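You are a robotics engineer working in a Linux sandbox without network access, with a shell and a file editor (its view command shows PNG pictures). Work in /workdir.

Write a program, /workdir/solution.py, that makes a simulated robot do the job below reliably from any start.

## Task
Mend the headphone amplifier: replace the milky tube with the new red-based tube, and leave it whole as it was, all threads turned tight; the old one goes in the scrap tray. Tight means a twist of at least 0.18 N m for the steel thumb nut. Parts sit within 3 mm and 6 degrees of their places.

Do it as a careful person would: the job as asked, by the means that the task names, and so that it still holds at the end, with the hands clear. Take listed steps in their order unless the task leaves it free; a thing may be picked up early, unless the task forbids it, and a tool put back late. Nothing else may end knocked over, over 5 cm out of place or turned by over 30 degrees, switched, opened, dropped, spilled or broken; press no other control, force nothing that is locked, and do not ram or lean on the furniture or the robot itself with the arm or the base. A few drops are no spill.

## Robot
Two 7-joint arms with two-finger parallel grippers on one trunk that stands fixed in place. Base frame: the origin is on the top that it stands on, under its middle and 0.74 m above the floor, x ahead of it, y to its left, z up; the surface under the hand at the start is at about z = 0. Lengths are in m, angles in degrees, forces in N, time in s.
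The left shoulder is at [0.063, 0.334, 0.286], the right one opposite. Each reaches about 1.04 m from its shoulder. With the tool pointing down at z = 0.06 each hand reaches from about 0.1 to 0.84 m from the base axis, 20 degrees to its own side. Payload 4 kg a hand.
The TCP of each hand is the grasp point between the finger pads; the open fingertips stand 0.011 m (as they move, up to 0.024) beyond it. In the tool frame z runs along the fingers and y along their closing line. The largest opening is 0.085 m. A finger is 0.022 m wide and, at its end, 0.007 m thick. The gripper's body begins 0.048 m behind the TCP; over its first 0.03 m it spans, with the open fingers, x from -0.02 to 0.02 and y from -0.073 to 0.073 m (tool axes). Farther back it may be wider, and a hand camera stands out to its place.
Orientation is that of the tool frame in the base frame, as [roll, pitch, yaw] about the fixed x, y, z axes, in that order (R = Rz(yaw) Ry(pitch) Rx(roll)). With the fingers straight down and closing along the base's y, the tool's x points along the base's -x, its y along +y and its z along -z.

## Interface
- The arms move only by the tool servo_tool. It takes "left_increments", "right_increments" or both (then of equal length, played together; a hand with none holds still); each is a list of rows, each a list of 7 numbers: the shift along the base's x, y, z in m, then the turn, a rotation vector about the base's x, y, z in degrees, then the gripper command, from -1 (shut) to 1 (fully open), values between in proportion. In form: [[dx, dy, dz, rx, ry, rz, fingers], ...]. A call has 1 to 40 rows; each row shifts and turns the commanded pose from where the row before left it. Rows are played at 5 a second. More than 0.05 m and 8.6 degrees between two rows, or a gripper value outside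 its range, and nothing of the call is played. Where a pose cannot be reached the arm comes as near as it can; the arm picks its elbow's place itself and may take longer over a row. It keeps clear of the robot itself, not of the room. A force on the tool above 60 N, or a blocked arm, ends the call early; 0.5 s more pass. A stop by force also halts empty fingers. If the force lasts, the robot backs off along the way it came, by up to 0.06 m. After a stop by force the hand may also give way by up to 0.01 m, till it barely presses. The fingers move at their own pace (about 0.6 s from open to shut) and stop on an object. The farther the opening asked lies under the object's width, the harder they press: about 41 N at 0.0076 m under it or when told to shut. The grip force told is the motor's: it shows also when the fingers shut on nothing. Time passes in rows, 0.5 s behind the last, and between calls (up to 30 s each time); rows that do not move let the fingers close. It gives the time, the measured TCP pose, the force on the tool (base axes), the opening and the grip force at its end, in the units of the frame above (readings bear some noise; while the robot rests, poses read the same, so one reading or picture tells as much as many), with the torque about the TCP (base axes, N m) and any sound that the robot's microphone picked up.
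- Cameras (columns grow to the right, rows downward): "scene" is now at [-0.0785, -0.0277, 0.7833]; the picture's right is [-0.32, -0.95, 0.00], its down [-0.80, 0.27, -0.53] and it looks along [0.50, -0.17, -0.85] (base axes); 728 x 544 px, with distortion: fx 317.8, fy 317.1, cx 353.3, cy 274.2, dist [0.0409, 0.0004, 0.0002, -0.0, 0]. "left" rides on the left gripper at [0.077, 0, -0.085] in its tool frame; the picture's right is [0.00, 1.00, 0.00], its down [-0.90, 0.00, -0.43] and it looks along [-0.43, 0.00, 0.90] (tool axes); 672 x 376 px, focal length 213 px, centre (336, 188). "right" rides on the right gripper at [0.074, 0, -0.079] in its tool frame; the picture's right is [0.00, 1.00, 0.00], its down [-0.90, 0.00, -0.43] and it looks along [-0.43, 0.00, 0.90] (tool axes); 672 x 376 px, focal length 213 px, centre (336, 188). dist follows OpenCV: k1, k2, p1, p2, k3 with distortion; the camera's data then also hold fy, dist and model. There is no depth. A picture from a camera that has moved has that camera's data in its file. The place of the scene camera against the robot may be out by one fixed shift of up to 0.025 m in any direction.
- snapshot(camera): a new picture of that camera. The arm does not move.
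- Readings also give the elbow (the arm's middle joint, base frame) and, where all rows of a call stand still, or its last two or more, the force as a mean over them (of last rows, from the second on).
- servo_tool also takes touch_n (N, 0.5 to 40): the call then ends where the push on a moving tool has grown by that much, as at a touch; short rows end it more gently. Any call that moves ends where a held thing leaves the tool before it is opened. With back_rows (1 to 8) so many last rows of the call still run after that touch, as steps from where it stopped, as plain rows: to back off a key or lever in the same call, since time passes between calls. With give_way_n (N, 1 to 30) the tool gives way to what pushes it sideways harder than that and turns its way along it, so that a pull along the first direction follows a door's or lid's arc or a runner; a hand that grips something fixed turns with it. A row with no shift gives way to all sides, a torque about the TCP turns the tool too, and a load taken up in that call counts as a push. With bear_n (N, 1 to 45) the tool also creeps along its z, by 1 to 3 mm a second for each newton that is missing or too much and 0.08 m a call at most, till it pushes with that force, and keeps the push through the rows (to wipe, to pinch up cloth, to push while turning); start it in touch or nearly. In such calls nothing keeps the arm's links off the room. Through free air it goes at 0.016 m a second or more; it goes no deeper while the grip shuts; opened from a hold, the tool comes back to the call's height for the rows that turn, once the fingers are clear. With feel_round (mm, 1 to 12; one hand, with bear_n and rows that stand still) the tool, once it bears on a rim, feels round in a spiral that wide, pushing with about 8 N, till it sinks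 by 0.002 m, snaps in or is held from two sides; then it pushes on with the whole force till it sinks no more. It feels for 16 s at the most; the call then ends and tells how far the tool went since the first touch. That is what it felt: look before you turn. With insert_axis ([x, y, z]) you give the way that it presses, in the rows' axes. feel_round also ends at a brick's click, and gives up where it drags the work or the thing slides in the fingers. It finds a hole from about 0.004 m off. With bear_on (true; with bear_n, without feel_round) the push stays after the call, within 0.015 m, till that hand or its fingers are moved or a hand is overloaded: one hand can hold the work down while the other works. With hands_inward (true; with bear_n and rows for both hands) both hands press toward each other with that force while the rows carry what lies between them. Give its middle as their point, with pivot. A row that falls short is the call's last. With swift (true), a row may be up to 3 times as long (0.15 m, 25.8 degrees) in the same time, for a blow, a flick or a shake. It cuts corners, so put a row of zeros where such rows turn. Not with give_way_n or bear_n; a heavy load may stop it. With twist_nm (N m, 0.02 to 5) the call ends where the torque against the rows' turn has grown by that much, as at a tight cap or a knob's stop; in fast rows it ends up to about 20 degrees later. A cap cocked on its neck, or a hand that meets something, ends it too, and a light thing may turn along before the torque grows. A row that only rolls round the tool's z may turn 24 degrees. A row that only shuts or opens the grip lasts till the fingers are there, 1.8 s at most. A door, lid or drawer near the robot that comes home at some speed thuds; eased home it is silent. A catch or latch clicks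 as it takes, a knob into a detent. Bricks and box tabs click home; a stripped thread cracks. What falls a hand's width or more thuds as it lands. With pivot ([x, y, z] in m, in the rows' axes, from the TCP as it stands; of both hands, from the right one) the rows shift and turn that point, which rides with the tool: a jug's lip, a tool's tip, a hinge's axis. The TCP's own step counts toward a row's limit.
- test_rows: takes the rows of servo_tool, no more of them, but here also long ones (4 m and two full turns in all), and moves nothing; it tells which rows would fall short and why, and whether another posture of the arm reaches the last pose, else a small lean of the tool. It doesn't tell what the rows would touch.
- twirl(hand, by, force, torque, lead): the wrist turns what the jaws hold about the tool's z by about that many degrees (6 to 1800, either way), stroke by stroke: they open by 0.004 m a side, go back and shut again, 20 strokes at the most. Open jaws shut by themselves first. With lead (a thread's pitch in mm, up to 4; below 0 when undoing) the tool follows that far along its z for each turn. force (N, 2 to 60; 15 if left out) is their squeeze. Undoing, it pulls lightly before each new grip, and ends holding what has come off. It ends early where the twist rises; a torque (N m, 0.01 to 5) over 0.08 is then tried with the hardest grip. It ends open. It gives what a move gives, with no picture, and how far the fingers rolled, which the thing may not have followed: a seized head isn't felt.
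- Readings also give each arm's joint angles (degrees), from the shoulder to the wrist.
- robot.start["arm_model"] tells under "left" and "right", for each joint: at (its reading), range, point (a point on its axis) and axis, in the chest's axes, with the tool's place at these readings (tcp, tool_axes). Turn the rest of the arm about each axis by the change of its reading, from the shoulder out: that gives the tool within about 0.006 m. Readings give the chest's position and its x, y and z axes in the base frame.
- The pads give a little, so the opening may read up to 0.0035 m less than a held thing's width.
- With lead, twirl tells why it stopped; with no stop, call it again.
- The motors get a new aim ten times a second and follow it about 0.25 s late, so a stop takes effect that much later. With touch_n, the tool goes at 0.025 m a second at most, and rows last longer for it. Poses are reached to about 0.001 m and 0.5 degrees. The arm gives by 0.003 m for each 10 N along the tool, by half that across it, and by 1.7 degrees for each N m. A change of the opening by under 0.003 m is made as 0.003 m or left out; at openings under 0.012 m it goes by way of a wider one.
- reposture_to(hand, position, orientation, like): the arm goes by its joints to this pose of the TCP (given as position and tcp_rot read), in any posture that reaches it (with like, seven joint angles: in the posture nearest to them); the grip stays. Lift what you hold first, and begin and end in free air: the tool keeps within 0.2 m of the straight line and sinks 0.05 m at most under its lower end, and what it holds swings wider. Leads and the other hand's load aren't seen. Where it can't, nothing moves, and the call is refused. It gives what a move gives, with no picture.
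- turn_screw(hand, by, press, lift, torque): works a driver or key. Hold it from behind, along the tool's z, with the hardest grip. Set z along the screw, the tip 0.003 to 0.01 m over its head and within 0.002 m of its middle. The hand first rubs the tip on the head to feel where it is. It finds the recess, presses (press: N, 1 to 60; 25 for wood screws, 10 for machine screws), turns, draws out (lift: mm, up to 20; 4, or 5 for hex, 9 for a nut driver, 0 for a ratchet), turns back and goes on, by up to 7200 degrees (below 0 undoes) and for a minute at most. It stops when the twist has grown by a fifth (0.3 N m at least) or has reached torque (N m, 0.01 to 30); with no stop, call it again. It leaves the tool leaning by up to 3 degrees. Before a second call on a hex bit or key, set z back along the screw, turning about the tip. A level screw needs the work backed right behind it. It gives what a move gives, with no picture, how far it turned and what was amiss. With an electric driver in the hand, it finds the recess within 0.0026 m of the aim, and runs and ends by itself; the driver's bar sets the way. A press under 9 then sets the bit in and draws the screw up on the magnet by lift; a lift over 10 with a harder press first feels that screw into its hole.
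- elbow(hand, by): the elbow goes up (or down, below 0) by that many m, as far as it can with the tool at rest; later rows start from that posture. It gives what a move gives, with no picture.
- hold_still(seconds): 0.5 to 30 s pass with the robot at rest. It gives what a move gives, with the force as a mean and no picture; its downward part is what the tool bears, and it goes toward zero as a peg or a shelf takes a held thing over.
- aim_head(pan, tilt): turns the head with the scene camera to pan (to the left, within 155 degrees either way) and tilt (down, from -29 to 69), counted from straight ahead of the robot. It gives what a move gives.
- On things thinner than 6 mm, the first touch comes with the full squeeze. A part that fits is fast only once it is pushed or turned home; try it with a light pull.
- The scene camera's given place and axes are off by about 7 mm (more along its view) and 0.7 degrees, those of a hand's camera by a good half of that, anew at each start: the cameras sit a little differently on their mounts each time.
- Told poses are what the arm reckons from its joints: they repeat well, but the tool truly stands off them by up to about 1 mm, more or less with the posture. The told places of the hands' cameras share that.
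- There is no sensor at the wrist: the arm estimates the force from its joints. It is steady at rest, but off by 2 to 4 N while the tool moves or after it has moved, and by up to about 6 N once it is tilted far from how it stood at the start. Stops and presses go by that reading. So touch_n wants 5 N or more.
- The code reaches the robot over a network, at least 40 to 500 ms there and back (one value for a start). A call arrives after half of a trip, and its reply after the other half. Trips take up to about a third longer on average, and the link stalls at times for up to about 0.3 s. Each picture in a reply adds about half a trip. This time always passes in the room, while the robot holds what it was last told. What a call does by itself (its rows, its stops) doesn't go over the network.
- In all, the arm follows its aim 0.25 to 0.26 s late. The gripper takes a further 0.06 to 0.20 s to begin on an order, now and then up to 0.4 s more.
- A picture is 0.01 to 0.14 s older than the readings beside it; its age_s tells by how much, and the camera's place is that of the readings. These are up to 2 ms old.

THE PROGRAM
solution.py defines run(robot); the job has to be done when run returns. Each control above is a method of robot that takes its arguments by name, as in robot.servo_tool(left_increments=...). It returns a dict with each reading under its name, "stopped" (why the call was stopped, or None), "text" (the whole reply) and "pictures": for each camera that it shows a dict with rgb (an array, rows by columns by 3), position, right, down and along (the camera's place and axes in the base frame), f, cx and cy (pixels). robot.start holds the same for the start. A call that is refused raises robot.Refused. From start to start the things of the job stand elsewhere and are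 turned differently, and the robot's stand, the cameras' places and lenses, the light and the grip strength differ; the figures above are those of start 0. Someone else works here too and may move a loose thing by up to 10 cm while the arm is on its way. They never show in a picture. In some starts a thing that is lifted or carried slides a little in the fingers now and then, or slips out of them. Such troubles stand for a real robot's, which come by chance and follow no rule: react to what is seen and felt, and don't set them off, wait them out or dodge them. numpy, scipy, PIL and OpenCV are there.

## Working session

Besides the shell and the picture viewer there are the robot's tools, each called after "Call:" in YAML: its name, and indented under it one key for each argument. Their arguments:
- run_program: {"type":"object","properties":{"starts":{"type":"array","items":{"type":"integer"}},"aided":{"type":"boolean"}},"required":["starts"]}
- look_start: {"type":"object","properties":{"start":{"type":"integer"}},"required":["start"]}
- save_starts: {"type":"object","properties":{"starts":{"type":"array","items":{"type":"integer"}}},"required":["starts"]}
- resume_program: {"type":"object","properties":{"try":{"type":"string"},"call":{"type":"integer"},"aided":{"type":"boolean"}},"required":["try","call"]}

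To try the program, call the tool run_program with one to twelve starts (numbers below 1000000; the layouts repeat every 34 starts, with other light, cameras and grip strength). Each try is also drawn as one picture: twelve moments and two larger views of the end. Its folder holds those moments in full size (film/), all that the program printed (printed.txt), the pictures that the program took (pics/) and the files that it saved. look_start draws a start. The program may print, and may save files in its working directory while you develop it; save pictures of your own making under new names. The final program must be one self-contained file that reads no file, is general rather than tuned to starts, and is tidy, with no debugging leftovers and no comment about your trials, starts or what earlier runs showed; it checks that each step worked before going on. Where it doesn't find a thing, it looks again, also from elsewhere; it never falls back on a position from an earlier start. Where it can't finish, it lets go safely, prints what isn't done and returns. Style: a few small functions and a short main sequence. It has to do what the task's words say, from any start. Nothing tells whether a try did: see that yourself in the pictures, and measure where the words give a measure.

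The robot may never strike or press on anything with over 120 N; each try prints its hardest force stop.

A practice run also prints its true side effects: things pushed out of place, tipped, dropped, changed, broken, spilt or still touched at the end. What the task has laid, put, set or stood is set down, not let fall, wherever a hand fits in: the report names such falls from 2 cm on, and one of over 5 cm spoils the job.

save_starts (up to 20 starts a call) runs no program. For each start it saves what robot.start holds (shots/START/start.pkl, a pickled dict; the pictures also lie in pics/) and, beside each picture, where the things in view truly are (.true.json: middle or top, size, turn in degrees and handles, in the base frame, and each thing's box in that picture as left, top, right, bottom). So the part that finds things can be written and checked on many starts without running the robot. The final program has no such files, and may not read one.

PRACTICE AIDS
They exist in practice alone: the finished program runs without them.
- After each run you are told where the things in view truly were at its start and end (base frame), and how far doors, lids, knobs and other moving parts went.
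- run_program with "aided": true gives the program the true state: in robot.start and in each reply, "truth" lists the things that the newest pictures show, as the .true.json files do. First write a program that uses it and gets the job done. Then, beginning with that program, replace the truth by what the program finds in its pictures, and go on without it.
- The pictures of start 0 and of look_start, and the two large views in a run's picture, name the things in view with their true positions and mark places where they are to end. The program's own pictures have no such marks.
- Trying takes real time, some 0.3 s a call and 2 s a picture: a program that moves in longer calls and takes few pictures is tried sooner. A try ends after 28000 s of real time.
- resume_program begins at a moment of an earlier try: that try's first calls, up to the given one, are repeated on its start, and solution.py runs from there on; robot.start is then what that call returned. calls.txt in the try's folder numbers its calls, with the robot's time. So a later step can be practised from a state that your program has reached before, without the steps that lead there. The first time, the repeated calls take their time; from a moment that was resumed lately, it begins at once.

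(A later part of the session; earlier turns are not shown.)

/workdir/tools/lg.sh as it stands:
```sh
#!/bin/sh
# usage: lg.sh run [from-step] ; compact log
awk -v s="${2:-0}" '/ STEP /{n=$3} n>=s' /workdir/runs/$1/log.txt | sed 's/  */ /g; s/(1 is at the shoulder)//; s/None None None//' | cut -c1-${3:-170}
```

Call:
run_program:
  starts: [0,1,2]
  aided: true

```text
start 0: the program ran to its end; ended at 63 s after 30 calls; force stops 0; side effects: none; picture: runs/028_start0/film.png
truly, at the start (base frame, m): tube shield middle [0.366, -0.129, 0.097], turned 135.0 degrees; tube cage middle [0.366, -0.129, 0.105], turned 135.0 degrees; output tube middle [0.395, -0.159, 0.096], turned 135.0 degrees; output tube middle [0.336, -0.1, 0.096], turned 135.0 degrees; red-based tube middle [0.315, 0.068, 0.014], turned -23.0 degrees; steel thumb nut middle [0.416, -0.18, 0.158], turned 135.0 degrees; steel thumb nut middle [0.315, -0.078, 0.158], turned 135.0 degrees; scrap top [0.525, -0.278, 0.014], turned 135.0 degrees; headphone amplifier middle [0.343, -0.152, 0.085], turned 135.0 degrees; blue tape carton middle [0.279, -0.583, 0.009], turned 132.0 degrees; scrap tray middle [0.525, -0.278, 0.023], turned 135.0 degrees; red tape carton middle [0.389, -0.7, 0.009], turned 139.0 degrees; black project board middle [0.311, -0.184, 0.011], turned 135.0 degrees
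truly, at the end (base frame, m): tube shield middle [0.366, -0.129, 0.097], turned 135.0 degrees; tube cage middle [0.366, -0.129, 0.105], turned 135.0 degrees; output tube middle [0.395, -0.159, 0.096], turned 135.0 degrees; output tube middle [0.336, -0.1, 0.096], turned 135.0 degrees; red-based tube middle [0.31, 0.101, 0.014], turned -10.0 degrees; steel thumb nut middle [0.416, -0.18, 0.158], turned 135.0 degrees; steel thumb nut middle [0.315, -0.078, 0.158], turned 135.0 degrees; scrap top [0.525, -0.278, 0.014], turned 135.0 degrees; headphone amplifier middle [0.343, -0.152, 0.085], turned 135.0 degrees; black project board middle [0.311, -0.184, 0.011], turned 135.0 degrees
Not done: the new tube slipped out of the fingers
end 3 cpu 8

start 1: the program ran to its end; ended at 582 s after 363 calls; force stops 0; side effects: none; picture: runs/028_start1/film.png
truly, at the start (base frame, m): tube shield middle [0.183, -0.1, 0.097], turned -90.0 degrees; tube cage middle [0.183, -0.1, 0.105], turned -90.0 degrees; red-based tube middle [0.197, -0.302, 0.024], turned 46.0 degrees; steel thumb nut middle [0.183, -0.028, 0.158], turned -90.0 degrees; steel thumb nut middle [0.183, -0.172, 0.158], turned -90.0 degrees; scrap top [0.175, 0.118, 0.014], turned -90.0 degrees; blue tape carton middle [0.565, 0.16, 0.009], turned -93.0 degrees; amp leaflet middle [0.539, -0.575, 0.133], turned -88.0 degrees; headphone amplifier middle [0.215, -0.1, 0.085], turned -90.0 degrees; black project board middle [0.26, -0.1, 0.011], turned -90.0 degrees
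truly, at the end (base frame, m): tube shield middle [0.181, -0.1, 0.097], turned -90.0 degrees; retainer bar middle [0.181, -0.101, 0.142], turned -90.0 degrees; tube cage middle [0.327, -0.22, 0.056], turned -96.0 degrees; output tube middle [0.181, -0.058, 0.096], turned -90.0 degrees; output tube middle [0.182, -0.142, 0.096], turned -90.0 degrees; steel thumb nut middle [0.357, 0.13, 0.018], turned 165.0 degrees; steel thumb nut middle [0.267, 0.055, 0.018], turned 166.0 degrees; milky tube middle [0.191, 0.101, 0.028], turned -10.0 degrees; scrap top [0.178, 0.12, 0.014], turned -90.0 degrees; headphone amplifier middle [0.214, -0.1, 0.085], turned -90.0 degrees; black project board middle [0.26, -0.1, 0.011], turned -90.0 degrees; yellow band t-shirt middle [0.273, -0.665, 0.035], its own corners (two of the hem, then the upper outer ends) [[0.193, -0.659, 0.002], [0.272, -0.639, 0.001], [0.291, -0.763, 0.001], [0.213, -0.592, 0.003]], the middle of its top edge [0.366, -0.717, 0.002], 18% lying open; small brown tray middle [0.098, -0.768, 0.009], turned -90.0 degrees; amp leaflet middle [0.539, -0.575, 0.133], turned -88.0 degrees; scrap tray middle [0.178, 0.12, 0.023], turned -90.0 degrees
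Not done: the cage slipped out of the fingers
end 14 cpu 24

start 2: the program ran to its end; ended at 973 s after 529 calls; force stops 0; side effects: none; picture: runs/028_start2/film.png
truly, at the start (base frame, m): tube shield middle [0.233, 0.25, 0.097], turned -90.0 degrees; tube cage middle [0.233, 0.25, 0.105], turned -90.0 degrees; red-based tube middle [0.139, -0.001, 0.014], turned -43.0 degrees; steel thumb nut middle [0.233, 0.322, 0.158], turned -90.0 degrees; steel thumb nut middle [0.233, 0.178, 0.158], turned -90.0 degrees; scrap top [0.225, 0.468, 0.014], turned -90.0 degrees; headphone amplifier middle [0.265, 0.25, 0.085], turned -90.0 degrees; black project board middle [0.31, 0.25, 0.011], turned -90.0 degrees; amp leaflet middle [0.582, -0.185, 0.133], turned -89.0 degrees; scrap tray middle [0.225, 0.468, 0.023], turned -90.0 degrees
truly, at the end (base frame, m): tube shield middle [0.236, 0.252, 0.097], turned -92.0 degrees; retainer bar middle [0.236, 0.252, 0.142], turned -92.0 degrees; tube cage middle [0.236, 0.251, 0.105], turned -92.0 degrees; steel thumb nut middle [0.239, 0.324, 0.158], turned 79.0 degrees; steel thumb nut middle [0.233, 0.18, 0.158], turned -45.0 degrees; milky tube middle [0.239, 0.443, 0.028], turned -152.0 degrees; scrap top [0.225, 0.468, 0.014], turned -90.0 degrees; headphone amplifier middle [0.268, 0.251, 0.085], turned -92.0 degrees; black project board middle [0.31, 0.25, 0.011], turned -90.0 degrees; scrap tray middle [0.225, 0.468, 0.023], turned -90.0 degrees; orange patch plug middle [0.1, 0.813, 0.006], turned 0.0 degrees; orange patch plug middle [0.14, 0.813, 0.006], turned 0.0 degrees; white patch plug middle [0.0, 0.813, 0.006], turned 0.0 degrees; blue patch lead middle [0.05, 0.857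, 0.003]; purple patch lead middle [0.19, 0.858, 0.003]; white patch plug middle [-0.04, 0.813, 0.006], turned 0.0 degrees
end 16 cpu 24
```

```bash
cd /workdir && tools/lg.sh 028_start2 0 150
```

```text
[0] STEP 1 survey
[42] survey 232.1 249.9 0.0 / 0 0 -90 -2.4 -0.5 9.9 / -0 0 -0 0.87
[42] STEP 2 find_new_tube
[42] #7 tube 0.30 275.2 -118.0 14.6 / 180 89 -40 err [-0.6 2.3 -0.1] tilt 92
[42] #7 tube 0.13 277.7 -117.5 0.0 / 0 0 90 err [-22.7 -27.5 21.5] tilt 92
[46] #8 tube 0.42 276.2 -120.4 14.6 / -179 89 -40 err [-2.4 0.7 -0.1] tilt 92
[46] #8 tube 0.51 274.6 -121.3 14.6 / -178 89 -45 err [-0.7 -0.1 -0.1] tilt 92
[46] #8 tube 0.12 272.8 -109.6 0.0 / 0 0 90 err [-14.9 -22.5 21.5] tilt 92
[46] STEP 3 stand_up new tube
[46] plan right new tube on_the_mat 0.85 None cpu 4.8
[46] plan right new tube laid_on_the_mat 0.85 244.4 119.2 24.0 / 105 90 0 hold -13.5 0.0 49.6 / 180 -75 0 
[54] #9 tube 0.46 275.2 -123.1 14.6 / -179 89 -47 err [-2. -1.2 -0.1] tilt 92
[54] #9 tube 0.46 274.9 -123.4 14.6 / 179 89 -50 err [-1.7 -1.6 -0.1] tilt 92
[54] #9 tube 0.08 275.6 -122.2 0.0 / 0 0 90 err [-27.5 -25.4 21.5] tilt 92
[58] #10 tube 0.46 275.4 -123.6 14.6 / -179 89 -48 err [-1.9 -2.1 -0.1] tilt 92
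[58] #10 tube 0.47 275.3 -123.5 14.6 / 179 89 -50 err [-1.8 -2. -0.1] tilt 92
[58] #10 tube 0.05 277.0 -125.7 0.0 / 0 0 90 err [-30.9 -26.9 21.5] tilt 92
[62] approach True q [ 68. 41. -1. 112. -10. 42. -20.] F [ 1.2 1.4 -1. ]
[64] close True 0.0261 24.1 F [ 1.1 1.4 -1. ]
[74] push True from 244.3 118.9 54.4 / 3 90 -102 to 244.2 119.6 24.0 / 36 90 -70 F [-1.5 1.5 1.9]
[74] let go new tube 244.2 119.6 24.0 / 36 90 -70 F [-1.5 1.5 1.9] w 0.0255
[82] #11 tube 0.01 244.0 119.5 24.5 / -180 89 75 err [ -1.2 -14.2 -0.2] tilt 92
[82] #11 tube 0.50 228.8 119.7 24.5 / -179 89 80 err [-1.8 -1.7 -0.2] tilt 92
[82] #11 tube 0.12 232.6 90.8 10.0 / 0 0 90 err [ 4.3 -12.2 21.5] tilt 92
[82] plan right new tube on_the_mat 0.85 265.0 55.0 10.0 / 0 0 60 hold -13.6 0.0 54.5 / 180 58 180 
[88] #12 tube 0.60 228.9 120.1 24.6 / -179 89 79 err [-1.1 -1. -0.1] tilt 92
[88] #12 tube 0.59 229.6 119.9 24.6 / 178 89 75 err [-1.1 -0.8 -0.1] tilt 92
[88] #12 tube 0.05 228.5 113.8 10.0 / 0 0 90 err [27.3 -7.9 21.5] tilt 92
[90] #13 tube 0.54 229.1 120.4 24.6 / -179 89 78 err [-0.8 -0.8 -0.2] tilt 92
[90] #13 tube 0.54 229.3 120.3 24.6 / 178 89 75 err [-0.7 -0.6 -0.1] tilt 92
[90] #13 tube 0.05 227.8 112.9 10.0 / 0 0 90 err [26.4 -7.3 21.5] tilt 92
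[95] approach True q [ 105. 50. 39. 116. 12. 22. -102.] F [ 1.5 -0.8 -0.2]
[96] close True 0.0255 27.2 F [ 1.1 -0.1 0.3]
[109] push True from 265.0 55.5 39.8 / -0 -0 60 to 265.3 54.2 10.5 / -0 -0 60 F [1.6 0.5 2.7]
[109] let go new tube 265.3 54.2 10.5 / -0 -0 60 F [1.6 0.5 2.7] w 0.0255
[116] #14 tube 0.57 265.6 54.0 10.0 / 0 0 90 err [-0.3 -0.4 -0.5]
[116] #14 tube 0.11 241.9 67.8 25.2 / 180 88 150 err [ -4.3 -7.3 -22.2]
[116] #14 tube 0.50 266.6 53.6 10.0 / 0 0 90 err [-0.7 -1.4 -0.5]
[116] plan right cage on_the_mat 0 175.0 55.0 10.0 / 0 0 -90 hold 0.0 0.0 86.0 / 180 0 180 
[116] STEP 4 take_off left thumb nut
[116] plan right left thumb nut on_the_mat 0.85 265.0 115.0 10.0 / 0 0 0 hold 0.0 0.0 26.0 / 180 0 90 
[120] #15 standing amplifier sup 0.87 0.4 0.3 0.0 / 0 0 -0 err [-0.6 -0.3 -0.5] yaw 0.3 
[122] #16 standing amplifier sup 0.86 -0.1 -0.0 0.0 / 0 0 -0 err [-1. 0.1 -0.5] yaw 0.3 
[128] approach True q [ 80. 59. 19. 35. -16. 88. -69.] F [0.8 0.4 0.3]
[129] close True 0.0261 28.1 F [ 0.3 1.3 -1.2]
[219] free? False 0.1829 [ 2.1 0.7 -6.3]
[230] free? True 0.1886 [ 0.5 -0.4 -3.4]
[246] push True from 264.8 114.9 40.0 / 0 -0 0 to 265.0 115.3 10.0 / 0 -0 -0 F [1.2 0.6 0.1]
[246] let go left thumb nut 265.0 115.3 10.0 / 0 -0 -0 F [1.2 0.6 0.1] w 0.0252
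[249] STEP 5 take_off right thumb nut
[249] plan right right thumb nut on_the_mat 0.85 265.0 175.0 10.0 / 0 0 90 hold 0.0 0.0 26.0 / -180 0 120 
[256] #18 standing amplifier sup 0.87 0.7 -1.5 0.0 / 0 0 0 err [-1.4 -0.5 -0.5] yaw 0.5 
[257] #19 standing amplifier sup 0.85 0.3 -1.3 0.0 / 0 0 0 err [-1.3 -0.2 -0.5] yaw 0.6 
[259] approach True q [ 71. 37. -0. 79. -0. 64. -40.] F [-0.7 -1.2 -0.2]
[260] close True 0.0261 30.8 F [-0.7 -1.2 -0.1]
[354] free? False 0.1828 [ 2.1 -2.7 -8.9]
[364] free? False 0.1834 [ 0.7 2.6 -10.1]
[373] free? True 0.1883 [-0.6 0.4 -0.8]
[389] push True from 264.8 175.1 39.8 / 0 -0 90 to 265.8 175.6 9.6 / 0 0 90 F [ 0.9 -1.3 0.2]
[389] let go right thumb nut 265.4 175.4 9.6 / 0 0 90 F [ 0.9 -1.3 0.2] w 0.0252
[392] STEP 6 take_off cage
[392] plan right cage on_the_mat 0.85 175.0 55.0 10.0 / 0 0 -90 hold 0.0 0.0 86.0 / 180 0 180 
[398] #21 standing amplifier sup 0.77 0.9 -0.6 0.0 / 0 0 0 err [-0.5 -0.6 -0.5] yaw 0.7 
[400] #22 standing amplifier sup 0.87 0.7 -0.6 0.0 / 0 0 0 err [-0.5 -0.4 -0.5] yaw 0.7 
[402] approach True q [73. 48. -0. 64. 1. 69. 17.] F [ 0.8 1.3 -0.1]
[404] close True 0.056 31.6 F [ 0.8 -1.2 0.4]
[415] push True from 174.3 54.8 41.1 / -0 0 -91 to 174.0 54.5 9.9 / -0 -0 -91 F [ 1.2 -1.4 0.3]
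[415] let go cage 174.4 54.9 9.9 / -0 -0 -90 F [ 1.2 -1.4 0.3] w 0.056
[418] STEP 7 take_off retainer bar
[418] plan right retainer bar on_the_mat 0.85 0.2 77.4 115.0 / 0 0 0 hold 0.0 0.0 25.0 / 180 0 180 
[423] #24 standing amplifier sup 0.71 0.6 -0.8 0.0 / 0 0 0 err [-0.7 -0.3 -0.5] yaw 0.7 
[426] #25 standing amplifier sup 0.72 0.7 -0.9 0.0 / 0 0 0 err [-0.8 -0.4 -0.5] yaw 0.7 
[428] approach True q [72. 47. -3. 62. 2. 71. 16.] F [ 1.7 1. -1.1]
[430] close True 0.018 27.9 F [-0.5 1.6 -0.1]
[438] push True from -0.5 78.9 145.2 / 0 0 -0 to -0.0 79.2 113.6 / 0 0 -0 F [0.6 1.6 1.1]
[438] let go retainer bar 0.1 78.3 113.6 / 0 0 0 F [0.6 1.6 1.1] w 0.018
[441] STEP 8 take_off shield
[441] plan right shield on_the_mat 0.85 100.0 160.0 10.0 / 0 0 30 hold 0.0 0.0 73.0 / 180 0 180 
[443] #27 standing amplifier sup 0.57 0.7 -1.1 0.0 / 0 0 0 err [-1.1 -0.4 -0.5] yaw 0.8 
[444] #28 standing amplifier sup 0.57 0.6 -0.5 0.0 / 0 0 0 err [-0.5 -0.3 -0.5] yaw 0.7 
[449] approach True q [71. 49. -5. 64. 4. 67. 15.] F [ 0.9 0.2 -1.1]
[450] close True 0.038 31.9 F [ 0.3 -0.5 -0.4]
[460] push True from 100.6 160.4 39.4 / 0 -0 29 to 101.1 160.5 9.7 / 0 0 30 F [ 1.8 -0.1 0.4]
[460] let go shield 100.6 160.7 9.7 / 0 0 30 F [ 1.8 -0.1 0.4] w 0.038
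[463] STEP 9 find scrap tray
[463] ! test_rows ['right hand would fall short: row 3, 4 (row 3: the arm would meet the other arm; short by 0.006 m and 1.0 degrees; no clear posture
[482] #30 standing scrap tray sup 0.70 -216.7 -4.4 10.0 / 0 0 -0 err [ 1.4 -1.4 -0.5] yaw 0.1 
[482] STEP 10 take_off milky tube
[500] plan right milky tube in_the_tray 0.85 -242.8 -19.3 20.7 / -45 0 -60 hold 0.0 0.0 62.0 / 180 0 180 
[502] #31 standing amplifier sup 0.52 0.7 -0.7 0.0 / 0 0 0 err [-0.6 -0.4 -0.5] yaw 0.8 cpu 1.4
[505] #32 standing amplifier sup 0.51 0.7 -0.6 0.0 / 0 0 0 err [-0.5 -0.3 -0.5] yaw 0.8 cpu 1.5
[509] approach True q [72. 49. -3. 65. 3. 66. 16.] F [0.1 0.8 0.8]
[511] close True 0.0261 28.1 F [-0.2 1.3 1.6]
[513] ! servo_tool ['heard: pop'] [0.2317, 0.2491, 0.1476] [0.7, 2.4, -4.1] 0.0261
[522] push True from -243.7 -16.8 51.4 / -45 0 -61 to -243.4 -16.8 19.7 / -45 0 -60 F [ 1.5 -0.2 -0.3]
[522] let go milky tube -242.6 -19.3 19.7 / -45 0 -60 F [ 1.5 -0.2 -0.3] w 0.0261
[526] STEP 11 put_on new tube
[526] plan right new tube in_its_seat 0.85 0.7 -0.6 60.0 / 0 0 0 hold 0.0 0.0 62.0 / 180 0 180 
[534] #34 tube 0.40 265.3 53.7 10.0 / 0 0 90 err [-0.6 -0.1 -0.5]
[534] #34 tube 0.11 259.5 24.9 24.6 / -179 89 -100 err [ 5.4 -1.1 -22.1]
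[534] #34 tube 0.41 265.0 55.5 10.0 / 0 0 90 err [ 1.2 0.2 -0.5]
[536] #35 tube 0.45 265.0 53.9 10.0 / 0 0 90 err [-0.5 0.2 -0.5]
[536] #35 tube 0.11 257.2 23.8 24.6 / -179 89 -100 err [ 4.3 1.3 -22.1]
[536] #35 tube 0.23 262.3 60.2 10.0 / 0 0 90 err [ 5.8 2.9 -0.5]
[542] approach True q [ 36. 34. -26. 115. 25. 36. 102.] F [-0.5 -0.5 1.1]
[543] close True 0.0261 27.3 F [0.8 0.4 2.2]
[543] #36 held new tube sup 0.35 d 0.2 0.7 62.9 / -180 -0 -180 err [-0.6 0.4 -0.5] tilt 1 w 0.0261
[550] #37 held new tube sup 0.43 d -0.6 -0.1 61.2 / -180 -0 -180 err [-0.7 0.2 2. ] w 0.0261
[550] #37 standing amplifier sup 0.60 0.6 -0.7 0.0 / 0 0 0 err [-0.7 -0.3 -0.5] yaw 0.8 
[557] push False from -0.3 0.7 172.0 / 0 0 0 to 0.8 0.2 75.9 / 0 0 0 F [ 1.6 -0.1 -1.7]
[557] #38 held new tube sup 0.34 d -1.7 -0.8 61.9 / -180 -0 -180 err [-1.2 -1.6 0.7] tilt 1 w 0.0261
[557] #38 standing amplifier sup 0.54 0.7 -0.0 0.0 / 0 0 0 err [ 0.1 -0.4 -0.5] yaw 0.7 
[564] ! servo_tool ['heard: snap'] [0.2322, 0.2524, 0.1231] [0.5, 0.7, -1.9] 0.0261
[564] push True from -0.1 0.9 75.0 / 0 -0 0 to -2.0 -1.0 61.2 / -0 0 -0 F [ 0.5 0.7 -1.9]
[564] let go new tube -1.3 -1.0 61.2 / -0 0 0 F [ 0.5 0.7 -1.9] w 0.0261
[566] STEP 12 put_on shield
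[566] plan right shield in_its_seat 0.85 0.7 -0.0 59.0 / 0 0 0 hold 0.0 0.0 73.0 / 180 0 180 
[571] #39 standing shield sup 0.73 101.2 160.6 10.0 / 0 0 30 err [ 0.3 -0.4 -0. ] 
[573] #40 standing shield sup 0.65 101.4 160.8 10.0 / 0 0 30 err [ 0.5 -0.5 -0. ] 
[579] approach True q [56. 49. 2. 73. -2. 58. 66.] F [ 0.6 1.2 -2.1]
[580] close True 0.038 31.3 F [ 0.5 -1.2 -1.3]
[580] #41 held shield sup 0.70 d -0.6 0.0 72.9 / -180 0 -180 err [ 1. -0.7 -0. ] w 0.038
[584] #42 held shield sup 0.80 d 0.0 -0.1 72.2 / -180 0 -180 err [-0.7 0. 0.2] w 0.038
[584] #42 standing amplifier sup 0.61 0.8 -0.7 0.0 / 0 0 0 err [-0.6 -0.5 -0.5] yaw 0.7 
[590] push False from 0.1 -0.7 172.4 / -0 -0 -0 to 0.7 0.4 95.1 / 0 -0 0 F [-0.1 -0.4 -0.2]
[590] #43 held shield sup 0.79 d 0.3 -0.0 71.9 / -180 0 -180 err [-0.2 -0.1 0.4] w 0.038
[590] #43 standing amplifier sup 0.57 0.6 -0.3 0.0 / 0 0 0 err [-0.2 -0.3 -0.5] yaw 0.7 
[594] push True from 0.6 0.1 95.4 / 0 -0 0 to -0.3 0.1 60.0 / 0 0 0 F [-0.1 0.8 2.1]
[594] let go shield 0.3 -0.2 60.0 / 0 0 0 F [-0.1 0.8 2.1] w 0.038
[597] STEP 13 put_on retainer bar
[597] plan right retainer bar in_its_seat 0.85 0.6 -0.3 138.0 / 0 0 0 hold 0.0 0.0 25.0 / 180 0 180 
[599] #44 standing retainer bar sup 0.89 -0.1 78.0 115.0 / 0 0 0 err [-0.9 0.4 1. ] yaw 0.7 
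[602] #45 standing retainer bar sup 0.90 0.1 78.1 115.0 / 0 0 0 err [-0.8 0.2 1. ] yaw 0.7 
[605] approach True q [69. 52. 7. 56. -6. 73. 27.] F [-0.8 -0.1 0.9]
[607] close True 0.018 27.7 F [ 0.1 -0.8 2.1]
[607] #46 held retainer bar sup 0.86 d -0.4 -0.1 25.7 / 180 0 180 err [-0.5 0.4 1. ] yaw -0.1 w 0.018
[610] #47 held retainer bar sup 0.76 d -1.1 -0.4 25.9 / 180 0 180 err [-0.4 0.2 0.4] yaw -0.0 w 0.018
[610] #47 standing amplifier sup 0.68 0.9 -0.6 0.0 / 0 0 0 err [-0.5 -0.6 -0.5] yaw 0.7 
[612] push False from 0.5 -0.1 172.1 / -0 -0 -0 to -0.2 0.0 167.5 / 0 0 0 F [ 1.9 1.4 -0.8]
[612] #48 held retainer bar sup 0.75 d -0.8 -0.5 25.5 / 180 0 180 err [-0.6 -0.6 0.9] yaw -0.0 w 0.018
[612] #48 standing amplifier sup 0.67 0.6 -0.4 0.0 / 0 0 0 err [-0.3 -0.3 -0.5] yaw 0.7 
[616] push True from -0.1 -0.3 167.9 / 0 0 0 to -0.4 -0.4 139.0 / 0 0 0 F [ 0.3 -1. -2.5]
[616] let go retainer bar 0.2 -0.8 139.0 / 0 0 1 F [ 0.3 -1. -2.5] w 0.018
[618] STEP 14 put_on cage
[618] plan right cage in_its_seat 0.85 0.6 -0.4 59.0 / 0 0 0 hold 0.0 0.0 86.0 / 180 0 180 
[622] #49 standing cage sup 0.78 175.4 54.4 10.0 / 0 0 -90 err [-1.4 -0.1 0. ] yaw 0.1 
[624] #50 standing cage sup 0.74 175.0 54.5 10.0 / 0 0 -90 err [-1.4 0.3 0. ] yaw 0.3 
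[628] approach True q [ 77. 37. 25. 101. -20. 47. -42.] F [1.1 1.5 0.3]
[630] close True 0.056 31.7 F [0. 0.9 0.4]
[630] #51 held cage sup 0.68 d 0.4 0.2 87.5 / 180 0 -180 err [ 0. 0.3 -0. ] yaw 0.2 w 0.056
[637] #52 held cage sup 0.84 d 0.1 -0.2 87.0 / 180 0 -180 err [ 0.2 -0.2 0.5] yaw 0.2 w 0.056
[637] #52 standing amplifier sup 0.85 0.9 -0.6 0.0 / 0 0 0 err [-0.5 -0.6 -0.5] yaw 0.7 
[644] push False from -0.8 -0.1 171.8 / 0 0 -0 to -0.2 0.5 78.1 / 0 0 -0 F [ 0. -0.3 -1.8]
[644] #53 held cage sup 0.81 d 0.2 -0.4 87.4 / 180 0 180 err [-0.4 -0.8 0.7] yaw 0.7 w 0.056
[644] #53 standing amplifier sup 0.89 0.7 -0.6 0.0 / 0 0 0 err [-0.5 -0.5 -0.5] yaw 0.7 
[647] push True from -0.1 0.3 77.7 / 0 -0 0 to -0.4 -0.2 59.4 / -0 0 0 F [ 1.6 -0.6 -1. ]
[647] let go cage 0.3 -0.8 59.4 / -0 0 0 F [ 1.6 -0.6 -1. ] w 0.056
[650] STEP 15 put_on left thumb nut
[650] plan right left thumb nut in_its_seat 0.85 -71.3 -1.1 151.0 / 0 0 0 hold 0.0 0.0 26.0 / 180 0 -150 
[654] #54 standing left thumb nut sup 0.86 226.4 160.6 10.0 / 0 0 -0 err [ 0. 0.4 -0.5] 
[654] approach False q [ 37. 30. -15. 105. 11. 47. 62.] F [ 0.6 -0.7 -0.6]
[654] plan right left thumb nut in_its_seat 0.85 -71.3 -1.1 151.0 / 0 0 0 hold 0.0 0.0 26.0 / 180 0 180 
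[658] #55 standing left thumb nut sup 0.86 227.3 160.5 10.0 / 0 0 -0 err [-0. -0.4 -0.5] 
[662] #56 standing left thumb nut sup 0.85 227.5 160.9 10.0 / 0 0 -0 err [ 0.4 -0.6 -0.5] 
[666] approach True q [42. 44. -7. 98. 8. 39. 37.] F [2.9 2.1 2.1]
[668] close True 0.0252 23.0 F [3. 2. 1.8]
[668] #57 held left thumb nut sup 0.70 d -0.1 -0.1 25.4 / 180 0 -180 err [-0. -0.8 -0.5] w 0.0252
[675] #58 held left thumb nut sup 0.18 d 0.2 0.6 25.4 / 180 0 -180 err [0.3 1.1 0.4] w 0.0252
[675] #58 standing amplifier sup 0.67 0.5 0.2 0.0 / 0 0 0 err [ 0.3 -0.3 -0.5] yaw 0.7 
[682] push True from -72.5 0.1 166.6 / 0 0 100 to -72.6 0.2 156.6 / 0 0 100 F [1.2 1.4 1.2]
[688] free? False 0.1811 [-2.4 2.8 -6.9]
[798] PRINT twist 11 [0.11 0.07 0.18 0.17 0.36 0.31 0.58 0.29 0.34]
[816] PRINT twist 12 [0.48 0.37 0.1 0.42 0.54 0.37 0.22 0.51 0.31]
[816] let go left thumb nut -75.8 -3.2 152.2 / 1 0 76 F [-3.1 8.1 -5.7] w 0.0255
[819] STEP 16 put_on right thumb nut
[819] plan right right thumb nut in_its_seat 0.85 72.5 0.7 151.0 / 0 0 0 hold 0.0 0.0 26.0 / -180 0 120 
[827] #59 standing right thumb nut sup 0.85 265.9 175.8 10.0 / 0 0 90 err [ 0.5 0.1 -0.5] 
[830] #60 standing right thumb nut sup 0.85 266.2 175.8 10.0 / 0 0 90 err [ 0.5 -0.3 -0.5] 
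[834] approach True q [ 40. 42. -2. 101. 2. 37. 77.] F [ 1.9 -1. -1.5]
[835] close True 0.0252 26.8 F [ 1.5 -0.6 -1.3]
[835] #61 held right thumb nut sup 0.74 d 0.5 -0.0 25.0 / -180 0 120 err [ 0.4 -0.3 -0.5] tilt 1 w 0.0252
[842] #62 held right thumb nut sup 0.19 d 1.3 0.3 25.1 / -180 0 120 err [0.1 0.1 0.2] tilt 1 w 0.0252
[842] #62 standing amplifier sup 0.69 -2.1 3.6 0.0 / 0 0 -2 err [-0.4 0.1 -0.5] yaw 0.3 
[848] push True from 72.7 0.1 166.9 / -0 -0 156 to 71.8 0.2 156.6 / -0 -0 156 F [2.9 0.9 0.1]
[853] free? False 0.1809 [ -1.3 2.8 -11.4]
[952] PRINT twist 11 [0.17 0.15 0.21 0.13 0.16 0.52 0.61 0.6 0.3 ]
[969] PRINT twist 12 [0.27 0.39 0.45 0.3 0.38 0.39 0.27 0.43 0.18]
[969] let go right thumb nut 70.1 1.9 149.3 / 0 0 71 F [ 2.3 0.3 -8.4] w 0.0261
```

View /workdir/runs/028_start2/film.png

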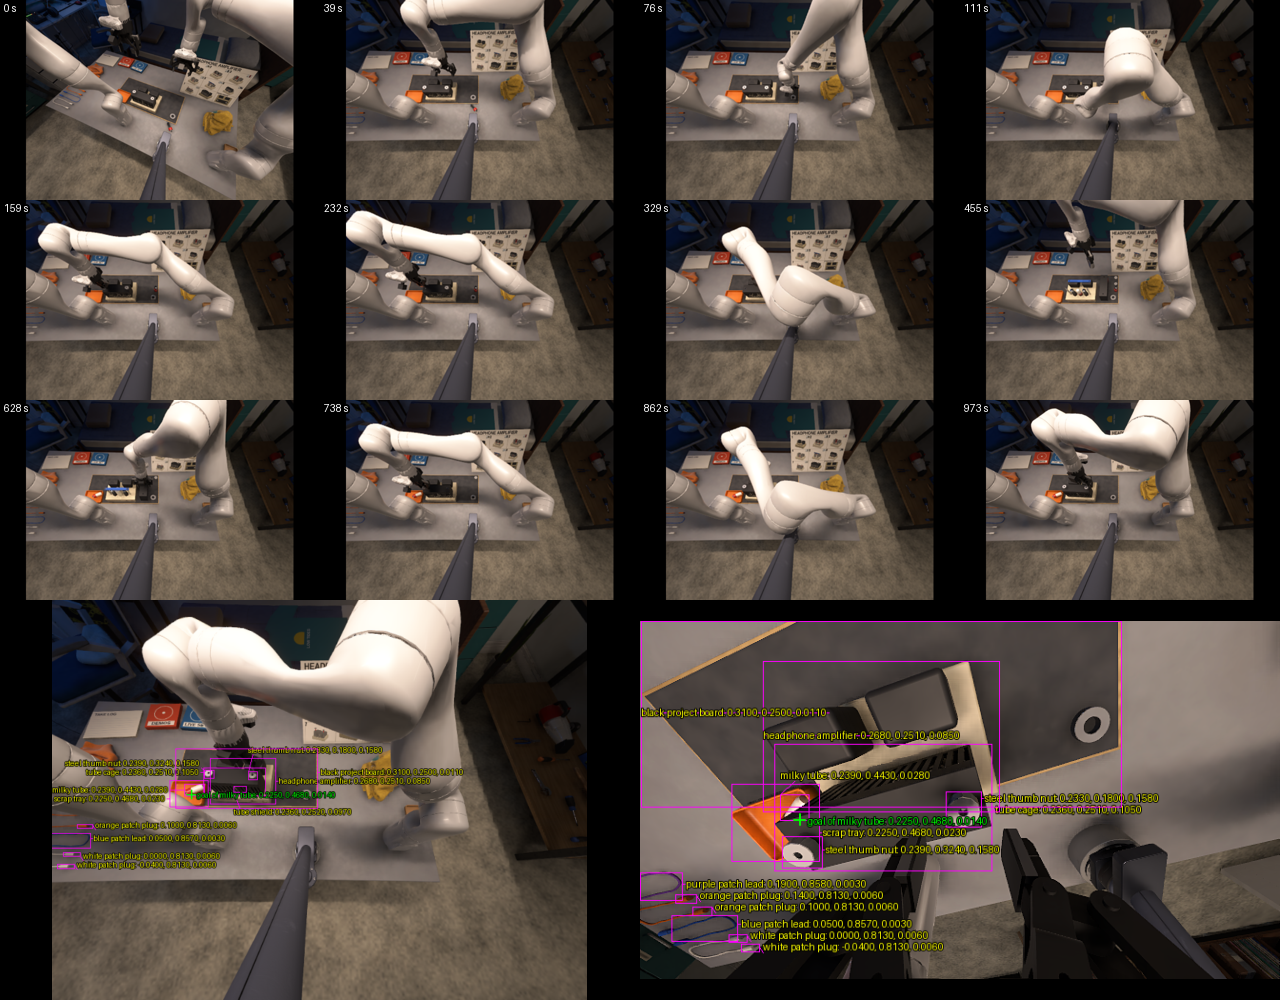

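```bash
cd /workdir && tools/lg.sh 028_start0 3 150; tail -8 runs/028_start0/calls.txt | cut -c1-250; echo; tools/lg.sh 028_start1 0 150 | grep -v "standing\|approach True\|close True\| tube 0\.[01]"; tail -6 runs/028_start1/calls.txt | cut -c1-250
```

```text
[46] STEP 3 stand_up new tube
[46] plan right new tube on_the_mat 0.85 None cpu 2.4
[46] plan right new tube laid_on_the_mat 0.85 -220.6 110.8 24.0 / -105 90 0 hold -13.9 0.0 38.0 / 0 60 0 
[53] #9 tube 0.64 196.2 -132.5 14.5 / 176 89 -59 err [ 0.3 0.2 -0.2] tilt 92
[53] #9 tube 0.63 196.6 -132.4 14.5 / 179 89 -55 err [ 0.6 0.3 -0.3] tilt 92
[53] #9 tube 0.11 178.0 -105.3 0.0 / 0 0 -135 err [ 0.1 3. 21.5] tilt 92
[55] #10 tube 0.60 196.4 -131.4 14.5 / 179 89 -55 err [-0.2 -0.5 -0.2] tilt 92
[55] #10 tube 0.56 196.9 -132.6 14.4 / -180 89 -55 err [-0.2 0.7 -0.3] tilt 92
[55] #10 tube 0.13 178.6 -106.1 0.0 / 0 0 -135 err [ 0.2 4. 21.5] tilt 92
[60] approach True q [ 57. 61. -11. 68. 17. 80. 8.] F [-0.3 -0.9 -0.1]
[62] close True 0.0256 31.8 F [-0.3 -1. -0.1]
[63] ! servo_tool ['stopped in row 6 (right hand): the held thing left the tool; the commanded pose is now the measured one'] [0.314, 0.064, 0.2339] [
[63] PRINT Not done: the new tube slipped out of the fingers
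23 54.4 s servo_tool
24 55.4 s servo_tool
25 55.6 s snapshot
26 56.8 s servo_tool
27 57.7 s servo_tool
28 60.2 s servo_tool
29 61.5 s servo_tool
30 63.3 s servo_tool

[0] STEP 1 survey
[42] survey 182.4 -100.0 0.0 / 0 0 -90 -2.4 0.1 -2.4 / -0 -0 0 0.82
[42] STEP 2 find_new_tube
[42] #7 tube 0.48 230.3 36.1 24.6 / 180 89 40 err [-1. -1.1 -0.1] tilt 92
[48] #8 tube 0.50 228.8 34.4 24.5 / 180 89 40 err [-2.9 0.2 -0.2] tilt 92
[48] #8 tube 0.48 228.2 35.4 24.5 / -179 89 45 err [-3.5 -0.7 -0.2] tilt 92
[48] STEP 3 stand_up new tube
[48] plan left new tube on_the_mat 0.85 None cpu 1.5
[48] ! test_rows ['left hand would fall short: row 6 (row 6: the arm would meet the other arm; short by 0.054 m and 15.0 degrees; another posture of t
[48] plan left new tube laid_on_the_mat 0.85 -150.7 150.7 24.0 / -165 90 0 hold -16.2 -2.9 41.6 / 0 75 10 
[54] #9 tube 0.53 228.6 36.3 24.6 / -179 89 41 err [-0.7 0.6 -0.1] tilt 92
[54] #9 tube 0.53 227.9 37.2 24.5 / 179 89 40 err [-0.2 1. -0.2] tilt 92
[56] #10 tube 0.50 227.8 37.4 24.6 / 177 89 41 err [-1.1 -0. -0.2] tilt 92
[56] #10 tube 0.47 228.1 37.1 24.5 / 178 89 40 err [-0.8 0.3 -0.2] tilt 92
[71] push True from -150.4 150.4 53.7 / -106 90 59 to -150.4 151.2 24.3 / 145 90 -50 F [ 1.2 0.9 -0.2]
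[71] let go new tube -150.4 151.2 24.3 / 145 90 -50 F [ 1.2 0.9 -0.2] w 0.0256
[77] #11 tube 0.50 -150.5 154.5 24.5 / -179 89 -15 err [-0.8 2. -0.2] tilt 92
[77] #11 tube 0.51 -150.2 155.0 24.5 / 179 89 -15 err [-1.3 2. -0.2] tilt 92
[77] plan left new tube on_the_mat 0.85 -170.0 145.0 10.0 / 0 0 -90 hold -16.7 -2.9 56.6 / -180 58 -170 
[82] #12 tube 0.53 -148.9 155.6 24.6 / -179 89 -14 err [-0.2 0.6 -0.1] tilt 92
[82] #12 tube 0.51 -148.8 155.7 24.6 / 179 89 -15 err [-0.3 0.5 -0.1] tilt 92
[86] #13 tube 0.52 -148.8 155.7 24.6 / 180 89 -15 err [-0.3 0.5 -0.2] tilt 92
[86] #13 tube 0.53 -148.8 155.7 24.6 / 179 89 -15 err [-0.3 0.5 -0.1] tilt 92
[101] push True from -169.4 145.2 39.6 / -0 -0 -90 to -170.1 145.0 9.7 / -0 -0 -90 F [ 1.2 0.1 -0.5]
[101] let go new tube -170.1 145.0 9.7 / -0 -0 -90 F [ 1.2 0.1 -0.5] w 0.0259
[108] #14 tube 0.59 -172.2 143.6 10.0 / 0 0 90 err [-2.3 0.5 -0.5]
[108] #14 tube 0.56 -172.5 143.4 10.0 / 0 0 90 err [-2.4 0.8 -0.5]
[108] plan left cage on_the_mat 0 115.0 160.0 10.0 / 0 0 0 hold 0.0 0.0 86.0 / 180 0 0 
[108] STEP 4 take_off left thumb nut
[108] plan left left thumb nut on_the_mat 0.85 -230.0 175.0 10.0 / 0 0 0 hold 0.0 0.0 26.0 / 180 0 0 
[203] free? False 0.1829 [ -2. -0.5 -12.6]
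[214] free? True 0.1879 [ 0.6 0.6 -2.7]
[228] push True from -231.0 173.8 40.0 / -0 0 -0 to -230.9 174.2 9.7 / -0 0 -0 F [-0.3 0.4 1.3]
[228] let go left thumb nut -230.0 175.1 9.7 / -0 0 -0 F [-0.3 0.4 1.3] w 0.0252
[231] STEP 5 take_off right thumb nut
[231] plan left right thumb nut on_the_mat 0.85 -155.0 85.0 10.0 / 0 0 180 hold 0.0 0.0 26.0 / 180 0 -30 
[338] free? False 0.1826 [ 1.3 -0.9 -10.5]
[347] free? False 0.1821 [ -0.3 -0.6 -15. ]
[358] free? True 0.1879 [ 0.8 0.7 -1.1]
[370] push True from -154.7 86.5 39.7 / -0 -0 180 to -154.6 86.1 12.0 / -0 -0 180 F [-0.1 2. 0.1]
[370] let go right thumb nut -154.8 85.1 12.0 / -0 -0 -180 F [-0.1 2. 0.1] w 0.0252
[372] STEP 6 take_off cage
[372] plan left cage on_the_mat 0.85 115.0 160.0 10.0 / 0 0 0 hold 0.0 0.0 86.0 / 180 0 0 
[398] push True from 114.9 161.6 40.8 / 0 -0 0 to 113.9 160.7 9.4 / -0 -0 -0 F [-0.3 1.3 0.1]
[398] let go cage 114.8 159.5 9.4 / -0 -0 -0 F [-0.3 1.3 0.1] w 0.056
[400] STEP 7 take_off retainer bar
[400] plan left retainer bar on_the_mat 0.85 0.8 76.9 115.0 / 0 0 -0 hold 0.0 0.0 25.0 / 180 0 0 
[419] push True from 0.1 77.7 145.1 / 0 -0 -0 to 0.1 77.4 114.0 / 0 -0 -0 F [-0.8 0. -0.1]
[419] let go retainer bar 0.9 76.3 114.0 / 0 -0 -0 F [-0.8 0. -0.1] w 0.018
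[422] STEP 8 take_off shield
[422] plan left shield on_the_mat 0.85 -110.0 160.0 10.0 / 0 0 0 hold 0.0 0.0 73.0 / 180 0 0 
[444] push True from -109.9 162.3 39.4 / 0 -0 -0 to -110.3 161.9 10.1 / 0 -0 0 F [0.1 2. 0. ]
[444] let go shield -109.5 160.3 10.1 / 0 -0 0 F [0.1 2. 0. ] w 0.038
[446] STEP 9 find scrap tray
[449] STEP 10 take_off milky tube
[449] plan left milky tube in_the_tray 0.85 -204.4 -34.4 22.2 / 60 0 -150 hold 0.0 0.0 62.0 / 180 0 0 
[464] ! servo_tool ['heard: pop'] [0.1809, -0.101, 0.1468] [1.2, 0.9, -1.4] 0.0259
[475] push True from -205.5 -32.3 52.5 / 60 0 -150 to -205.2 -32.0 29.4 / 60 0 -150 F [ 0.2 -2. -0.7]
[475] let go milky tube -204.2 -34.2 29.4 / 60 0 -150 F [ 0.2 -2. -0.7] w 0.0259
[478] STEP 11 put_on new tube
[478] plan left new tube in_its_seat 0.85 0.9 -1.6 60.0 / 0 0 90 hold 0.0 0.0 62.0 / 180 0 -90 
[487] #34 tube 0.56 -171.3 144.6 10.0 / 0 0 90 err [-1.3 -0.4 -0.5]
[487] #34 tube 0.22 -150.3 142.7 24.4 / 180 89 -10 err [ 2.9 13.6 -22.3]
[487] #34 tube 0.56 -171.5 144.6 10.0 / 0 0 90 err [-1.3 -0.2 -0.5]
[489] #35 tube 0.45 -171.1 144.7 10.0 / 0 0 90 err [-1.2 -0.6 -0.5]
[493] #36 held new tube sup 0.42 d 0.9 0.4 61.8 / 180 0 -90 err [-0.6 -0.7 -0.5] tilt 1 w 0.0259
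[498] #37 held new tube sup 0.50 d 0.8 0.3 59.9 / 180 0 -90 err [-0.1 -1.1 1. ] tilt 1 w 0.0259
[505] push False from 0.6 -0.3 172.0 / -0 -0 90 to -0.1 0.0 76.4 / 0 0 90 F [1.4 0.7 1.2]
[505] #38 held new tube sup 0.33 d 1.3 0.1 60.0 / 180 0 -90 err [-0.2 -1.2 1.8] tilt 1 w 0.0259
[511] ! servo_tool ['heard: snap'] [0.1812, -0.1001, 0.1218] [0.7, -1.4, -9.5] 0.0256
[511] push True from 0.4 -0.5 76.8 / 0 -0 90 to 0.7 0.6 61.8 / -0 -0 90 F [ 0.7 -1.4 -9.5]
[511] let go new tube 1.6 -1.4 61.8 / -0 -0 90 F [ 0.7 -1.4 -9.5] w 0.0256
[514] STEP 12 put_on shield
[514] plan left shield in_its_seat 0.85 0.9 -2.0 59.0 / 0 0 0 hold 0.0 0.0 73.0 / 180 0 0 
[526] #41 held shield sup 0.49 d -0.4 -0.1 74.2 / -180 -0 0 err [-0.4 0.8 -0. ] tilt 1 w 0.038
[532] #42 held shield sup 0.58 d 0.2 0.1 74.5 / -180 -0 0 err [-0.5 0.7 -0.3] tilt 1 w 0.038
[538] push False from -0.4 -0.2 172.0 / -0 0 0 to 0.5 0.2 95.0 / 0 -0 0 F [-0.8 2.2 0.5]
[538] #43 held shield sup 0.52 d -0.4 -0.1 74.8 / -180 -0 0 err [ 0.2 1.4 -1.3] tilt 1 w 0.038
[541] push True from -0.3 0.4 94.7 / 0 -0 0 to 0.3 -0.2 67.8 / 0 -0 -0 F [1. 0.8 0.4]
[542] #44 held shield sup 0.54 d -0.5 0.5 73.9 / -180 -0 0 err [-0.9 0.7 0.2] tilt 1 w 0.038
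[545] push True from 0.6 -0.0 78.4 / 0 -0 -0 to -0.2 -0.2 59.7 / -0 -0 0 F [-0.1 2.4 -0.3]
[545] let go shield 0.2 -1.9 59.7 / -0 -0 0 F [-0.1 2.4 -0.3] w 0.038
[548] STEP 13 put_on retainer bar
[548] plan left retainer bar in_its_seat 0.85 0.4 -1.7 138.0 / 0 0 0 hold 0.0 0.0 25.0 / 180 0 0 
[555] #47 held retainer bar sup 0.78 d -0.1 0.5 26.4 / -180 0 -0 err [-0.5 -0.5 1. ] yaw 0.3 w 0.018
[558] #48 held retainer bar sup 0.76 d -0.9 0.3 30.4 / -180 0 -0 err [-0.1 0.1 -3.1] yaw 0.2 w 0.018
[560] push False from -0.2 0.1 171.4 / 0 -0 0 to 0.3 -0.2 167.3 / -1 -0 0 F [-0.2 1.6 -1.1]
[560] #49 held retainer bar sup 0.75 d -0.7 0.3 31.3 / -180 0 -0 err [-1.3 -0.3 -4.6] yaw 0.1 tilt 1 w 0.018
[565] push True from 0.1 0.5 167.1 / 0 0 0 to 0.5 0.0 133.3 / 0 -0 -0 F [-0.5 0.2 1. ]
[565] let go retainer bar 1.3 -1.7 133.3 / 0 -0 0 F [-0.5 0.2 1. ] w 0.018
[567] STEP 14 put_on cage
[567] plan left cage in_its_seat 0.85 0.8 -1.8 59.0 / 0 0 0 hold 0.0 0.0 86.0 / 180 0 0 
[580] #52 held cage sup 0.60 d -0.3 0.7 86.3 / -180 0 0 err [-0.2 -0.5 -0. ] yaw 0.1 w 0.056
[582] ! servo_tool ['heard: thud', 'stopped in row 5 (left hand): the held thing left the tool; the commanded pose is now the measured one'] [0.3428, 
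[582] PRINT Not done: the cage slipped out of the fingers
358 575.4 s snapshot
359 576.4 s servo_tool
360 578.8 s servo_tool
361 580.4 s servo_tool
362 580.5 s snapshot
363 582.4 s servo_tool
```

View /workdir/runs/028_start1/film.png

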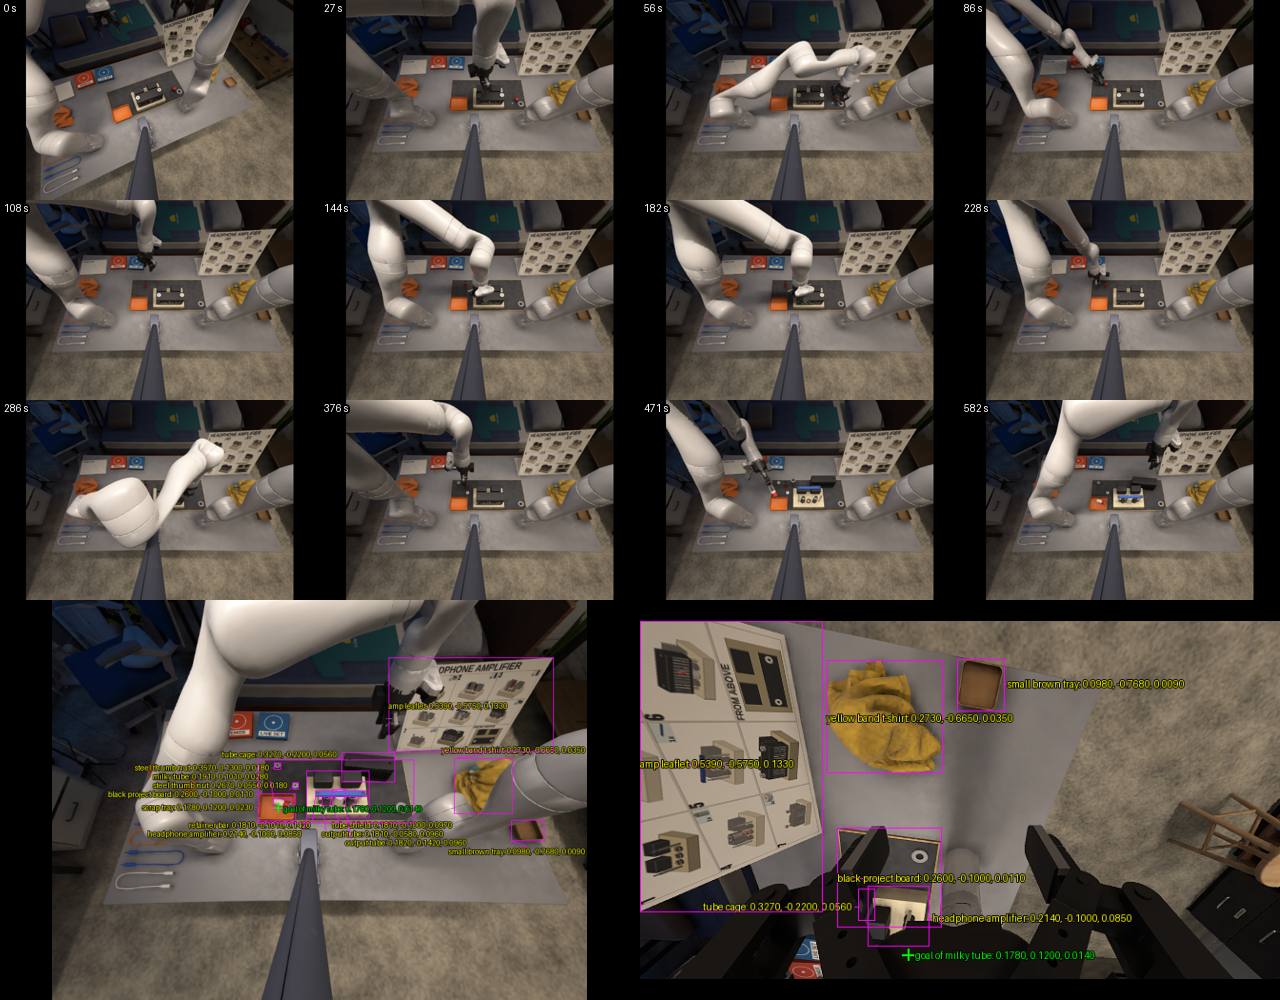

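```bash
cd /workdir && grep -h "held thing left" runs/028_start0/log.txt runs/028_start1/log.txt; ls runs/028_start1 runs/028_start1/film; ls runs/028_start0/film; tail -5 runs/028_start1/printed.txt
```

```text
[63]    ! servo_tool ['stopped in row 6 (right hand): the held thing left the tool; the commanded pose is now the measured one'] [0.314, 0.064, 0.2339] [1.0, -0.4, 0.6] 0.0168
[582]    ! servo_tool ['heard: thud', 'stopped in row 5 (left hand): the held thing left the tool; the commanded pose is now the measured one'] [0.3428, -0.2148, 0.2661] [1.0, 1.1, -0.6] 0.0475
runs/028_start1:
calls.txt
film
film.png
log.txt
pics
printed.txt
solution.py
state.pkl

runs/028_start1/film:
00_0s.png
01_27s.png
02_56s.png
03_86s.png
04_108s.png
05_144s.png
06_182s.png
07_228s.png
08_286s.png
09_376s.png
10_471s.png
11_582s.png
00_0s.png
01_8s.png
02_16s.png
03_18s.png
04_26s.png
05_32s.png
06_38s.png
07_44s.png
08_49s.png
09_55s.png
10_61s.png
11_63s.png
Not done: the cage slipped out of the fingers
end 14 cpu 24
```

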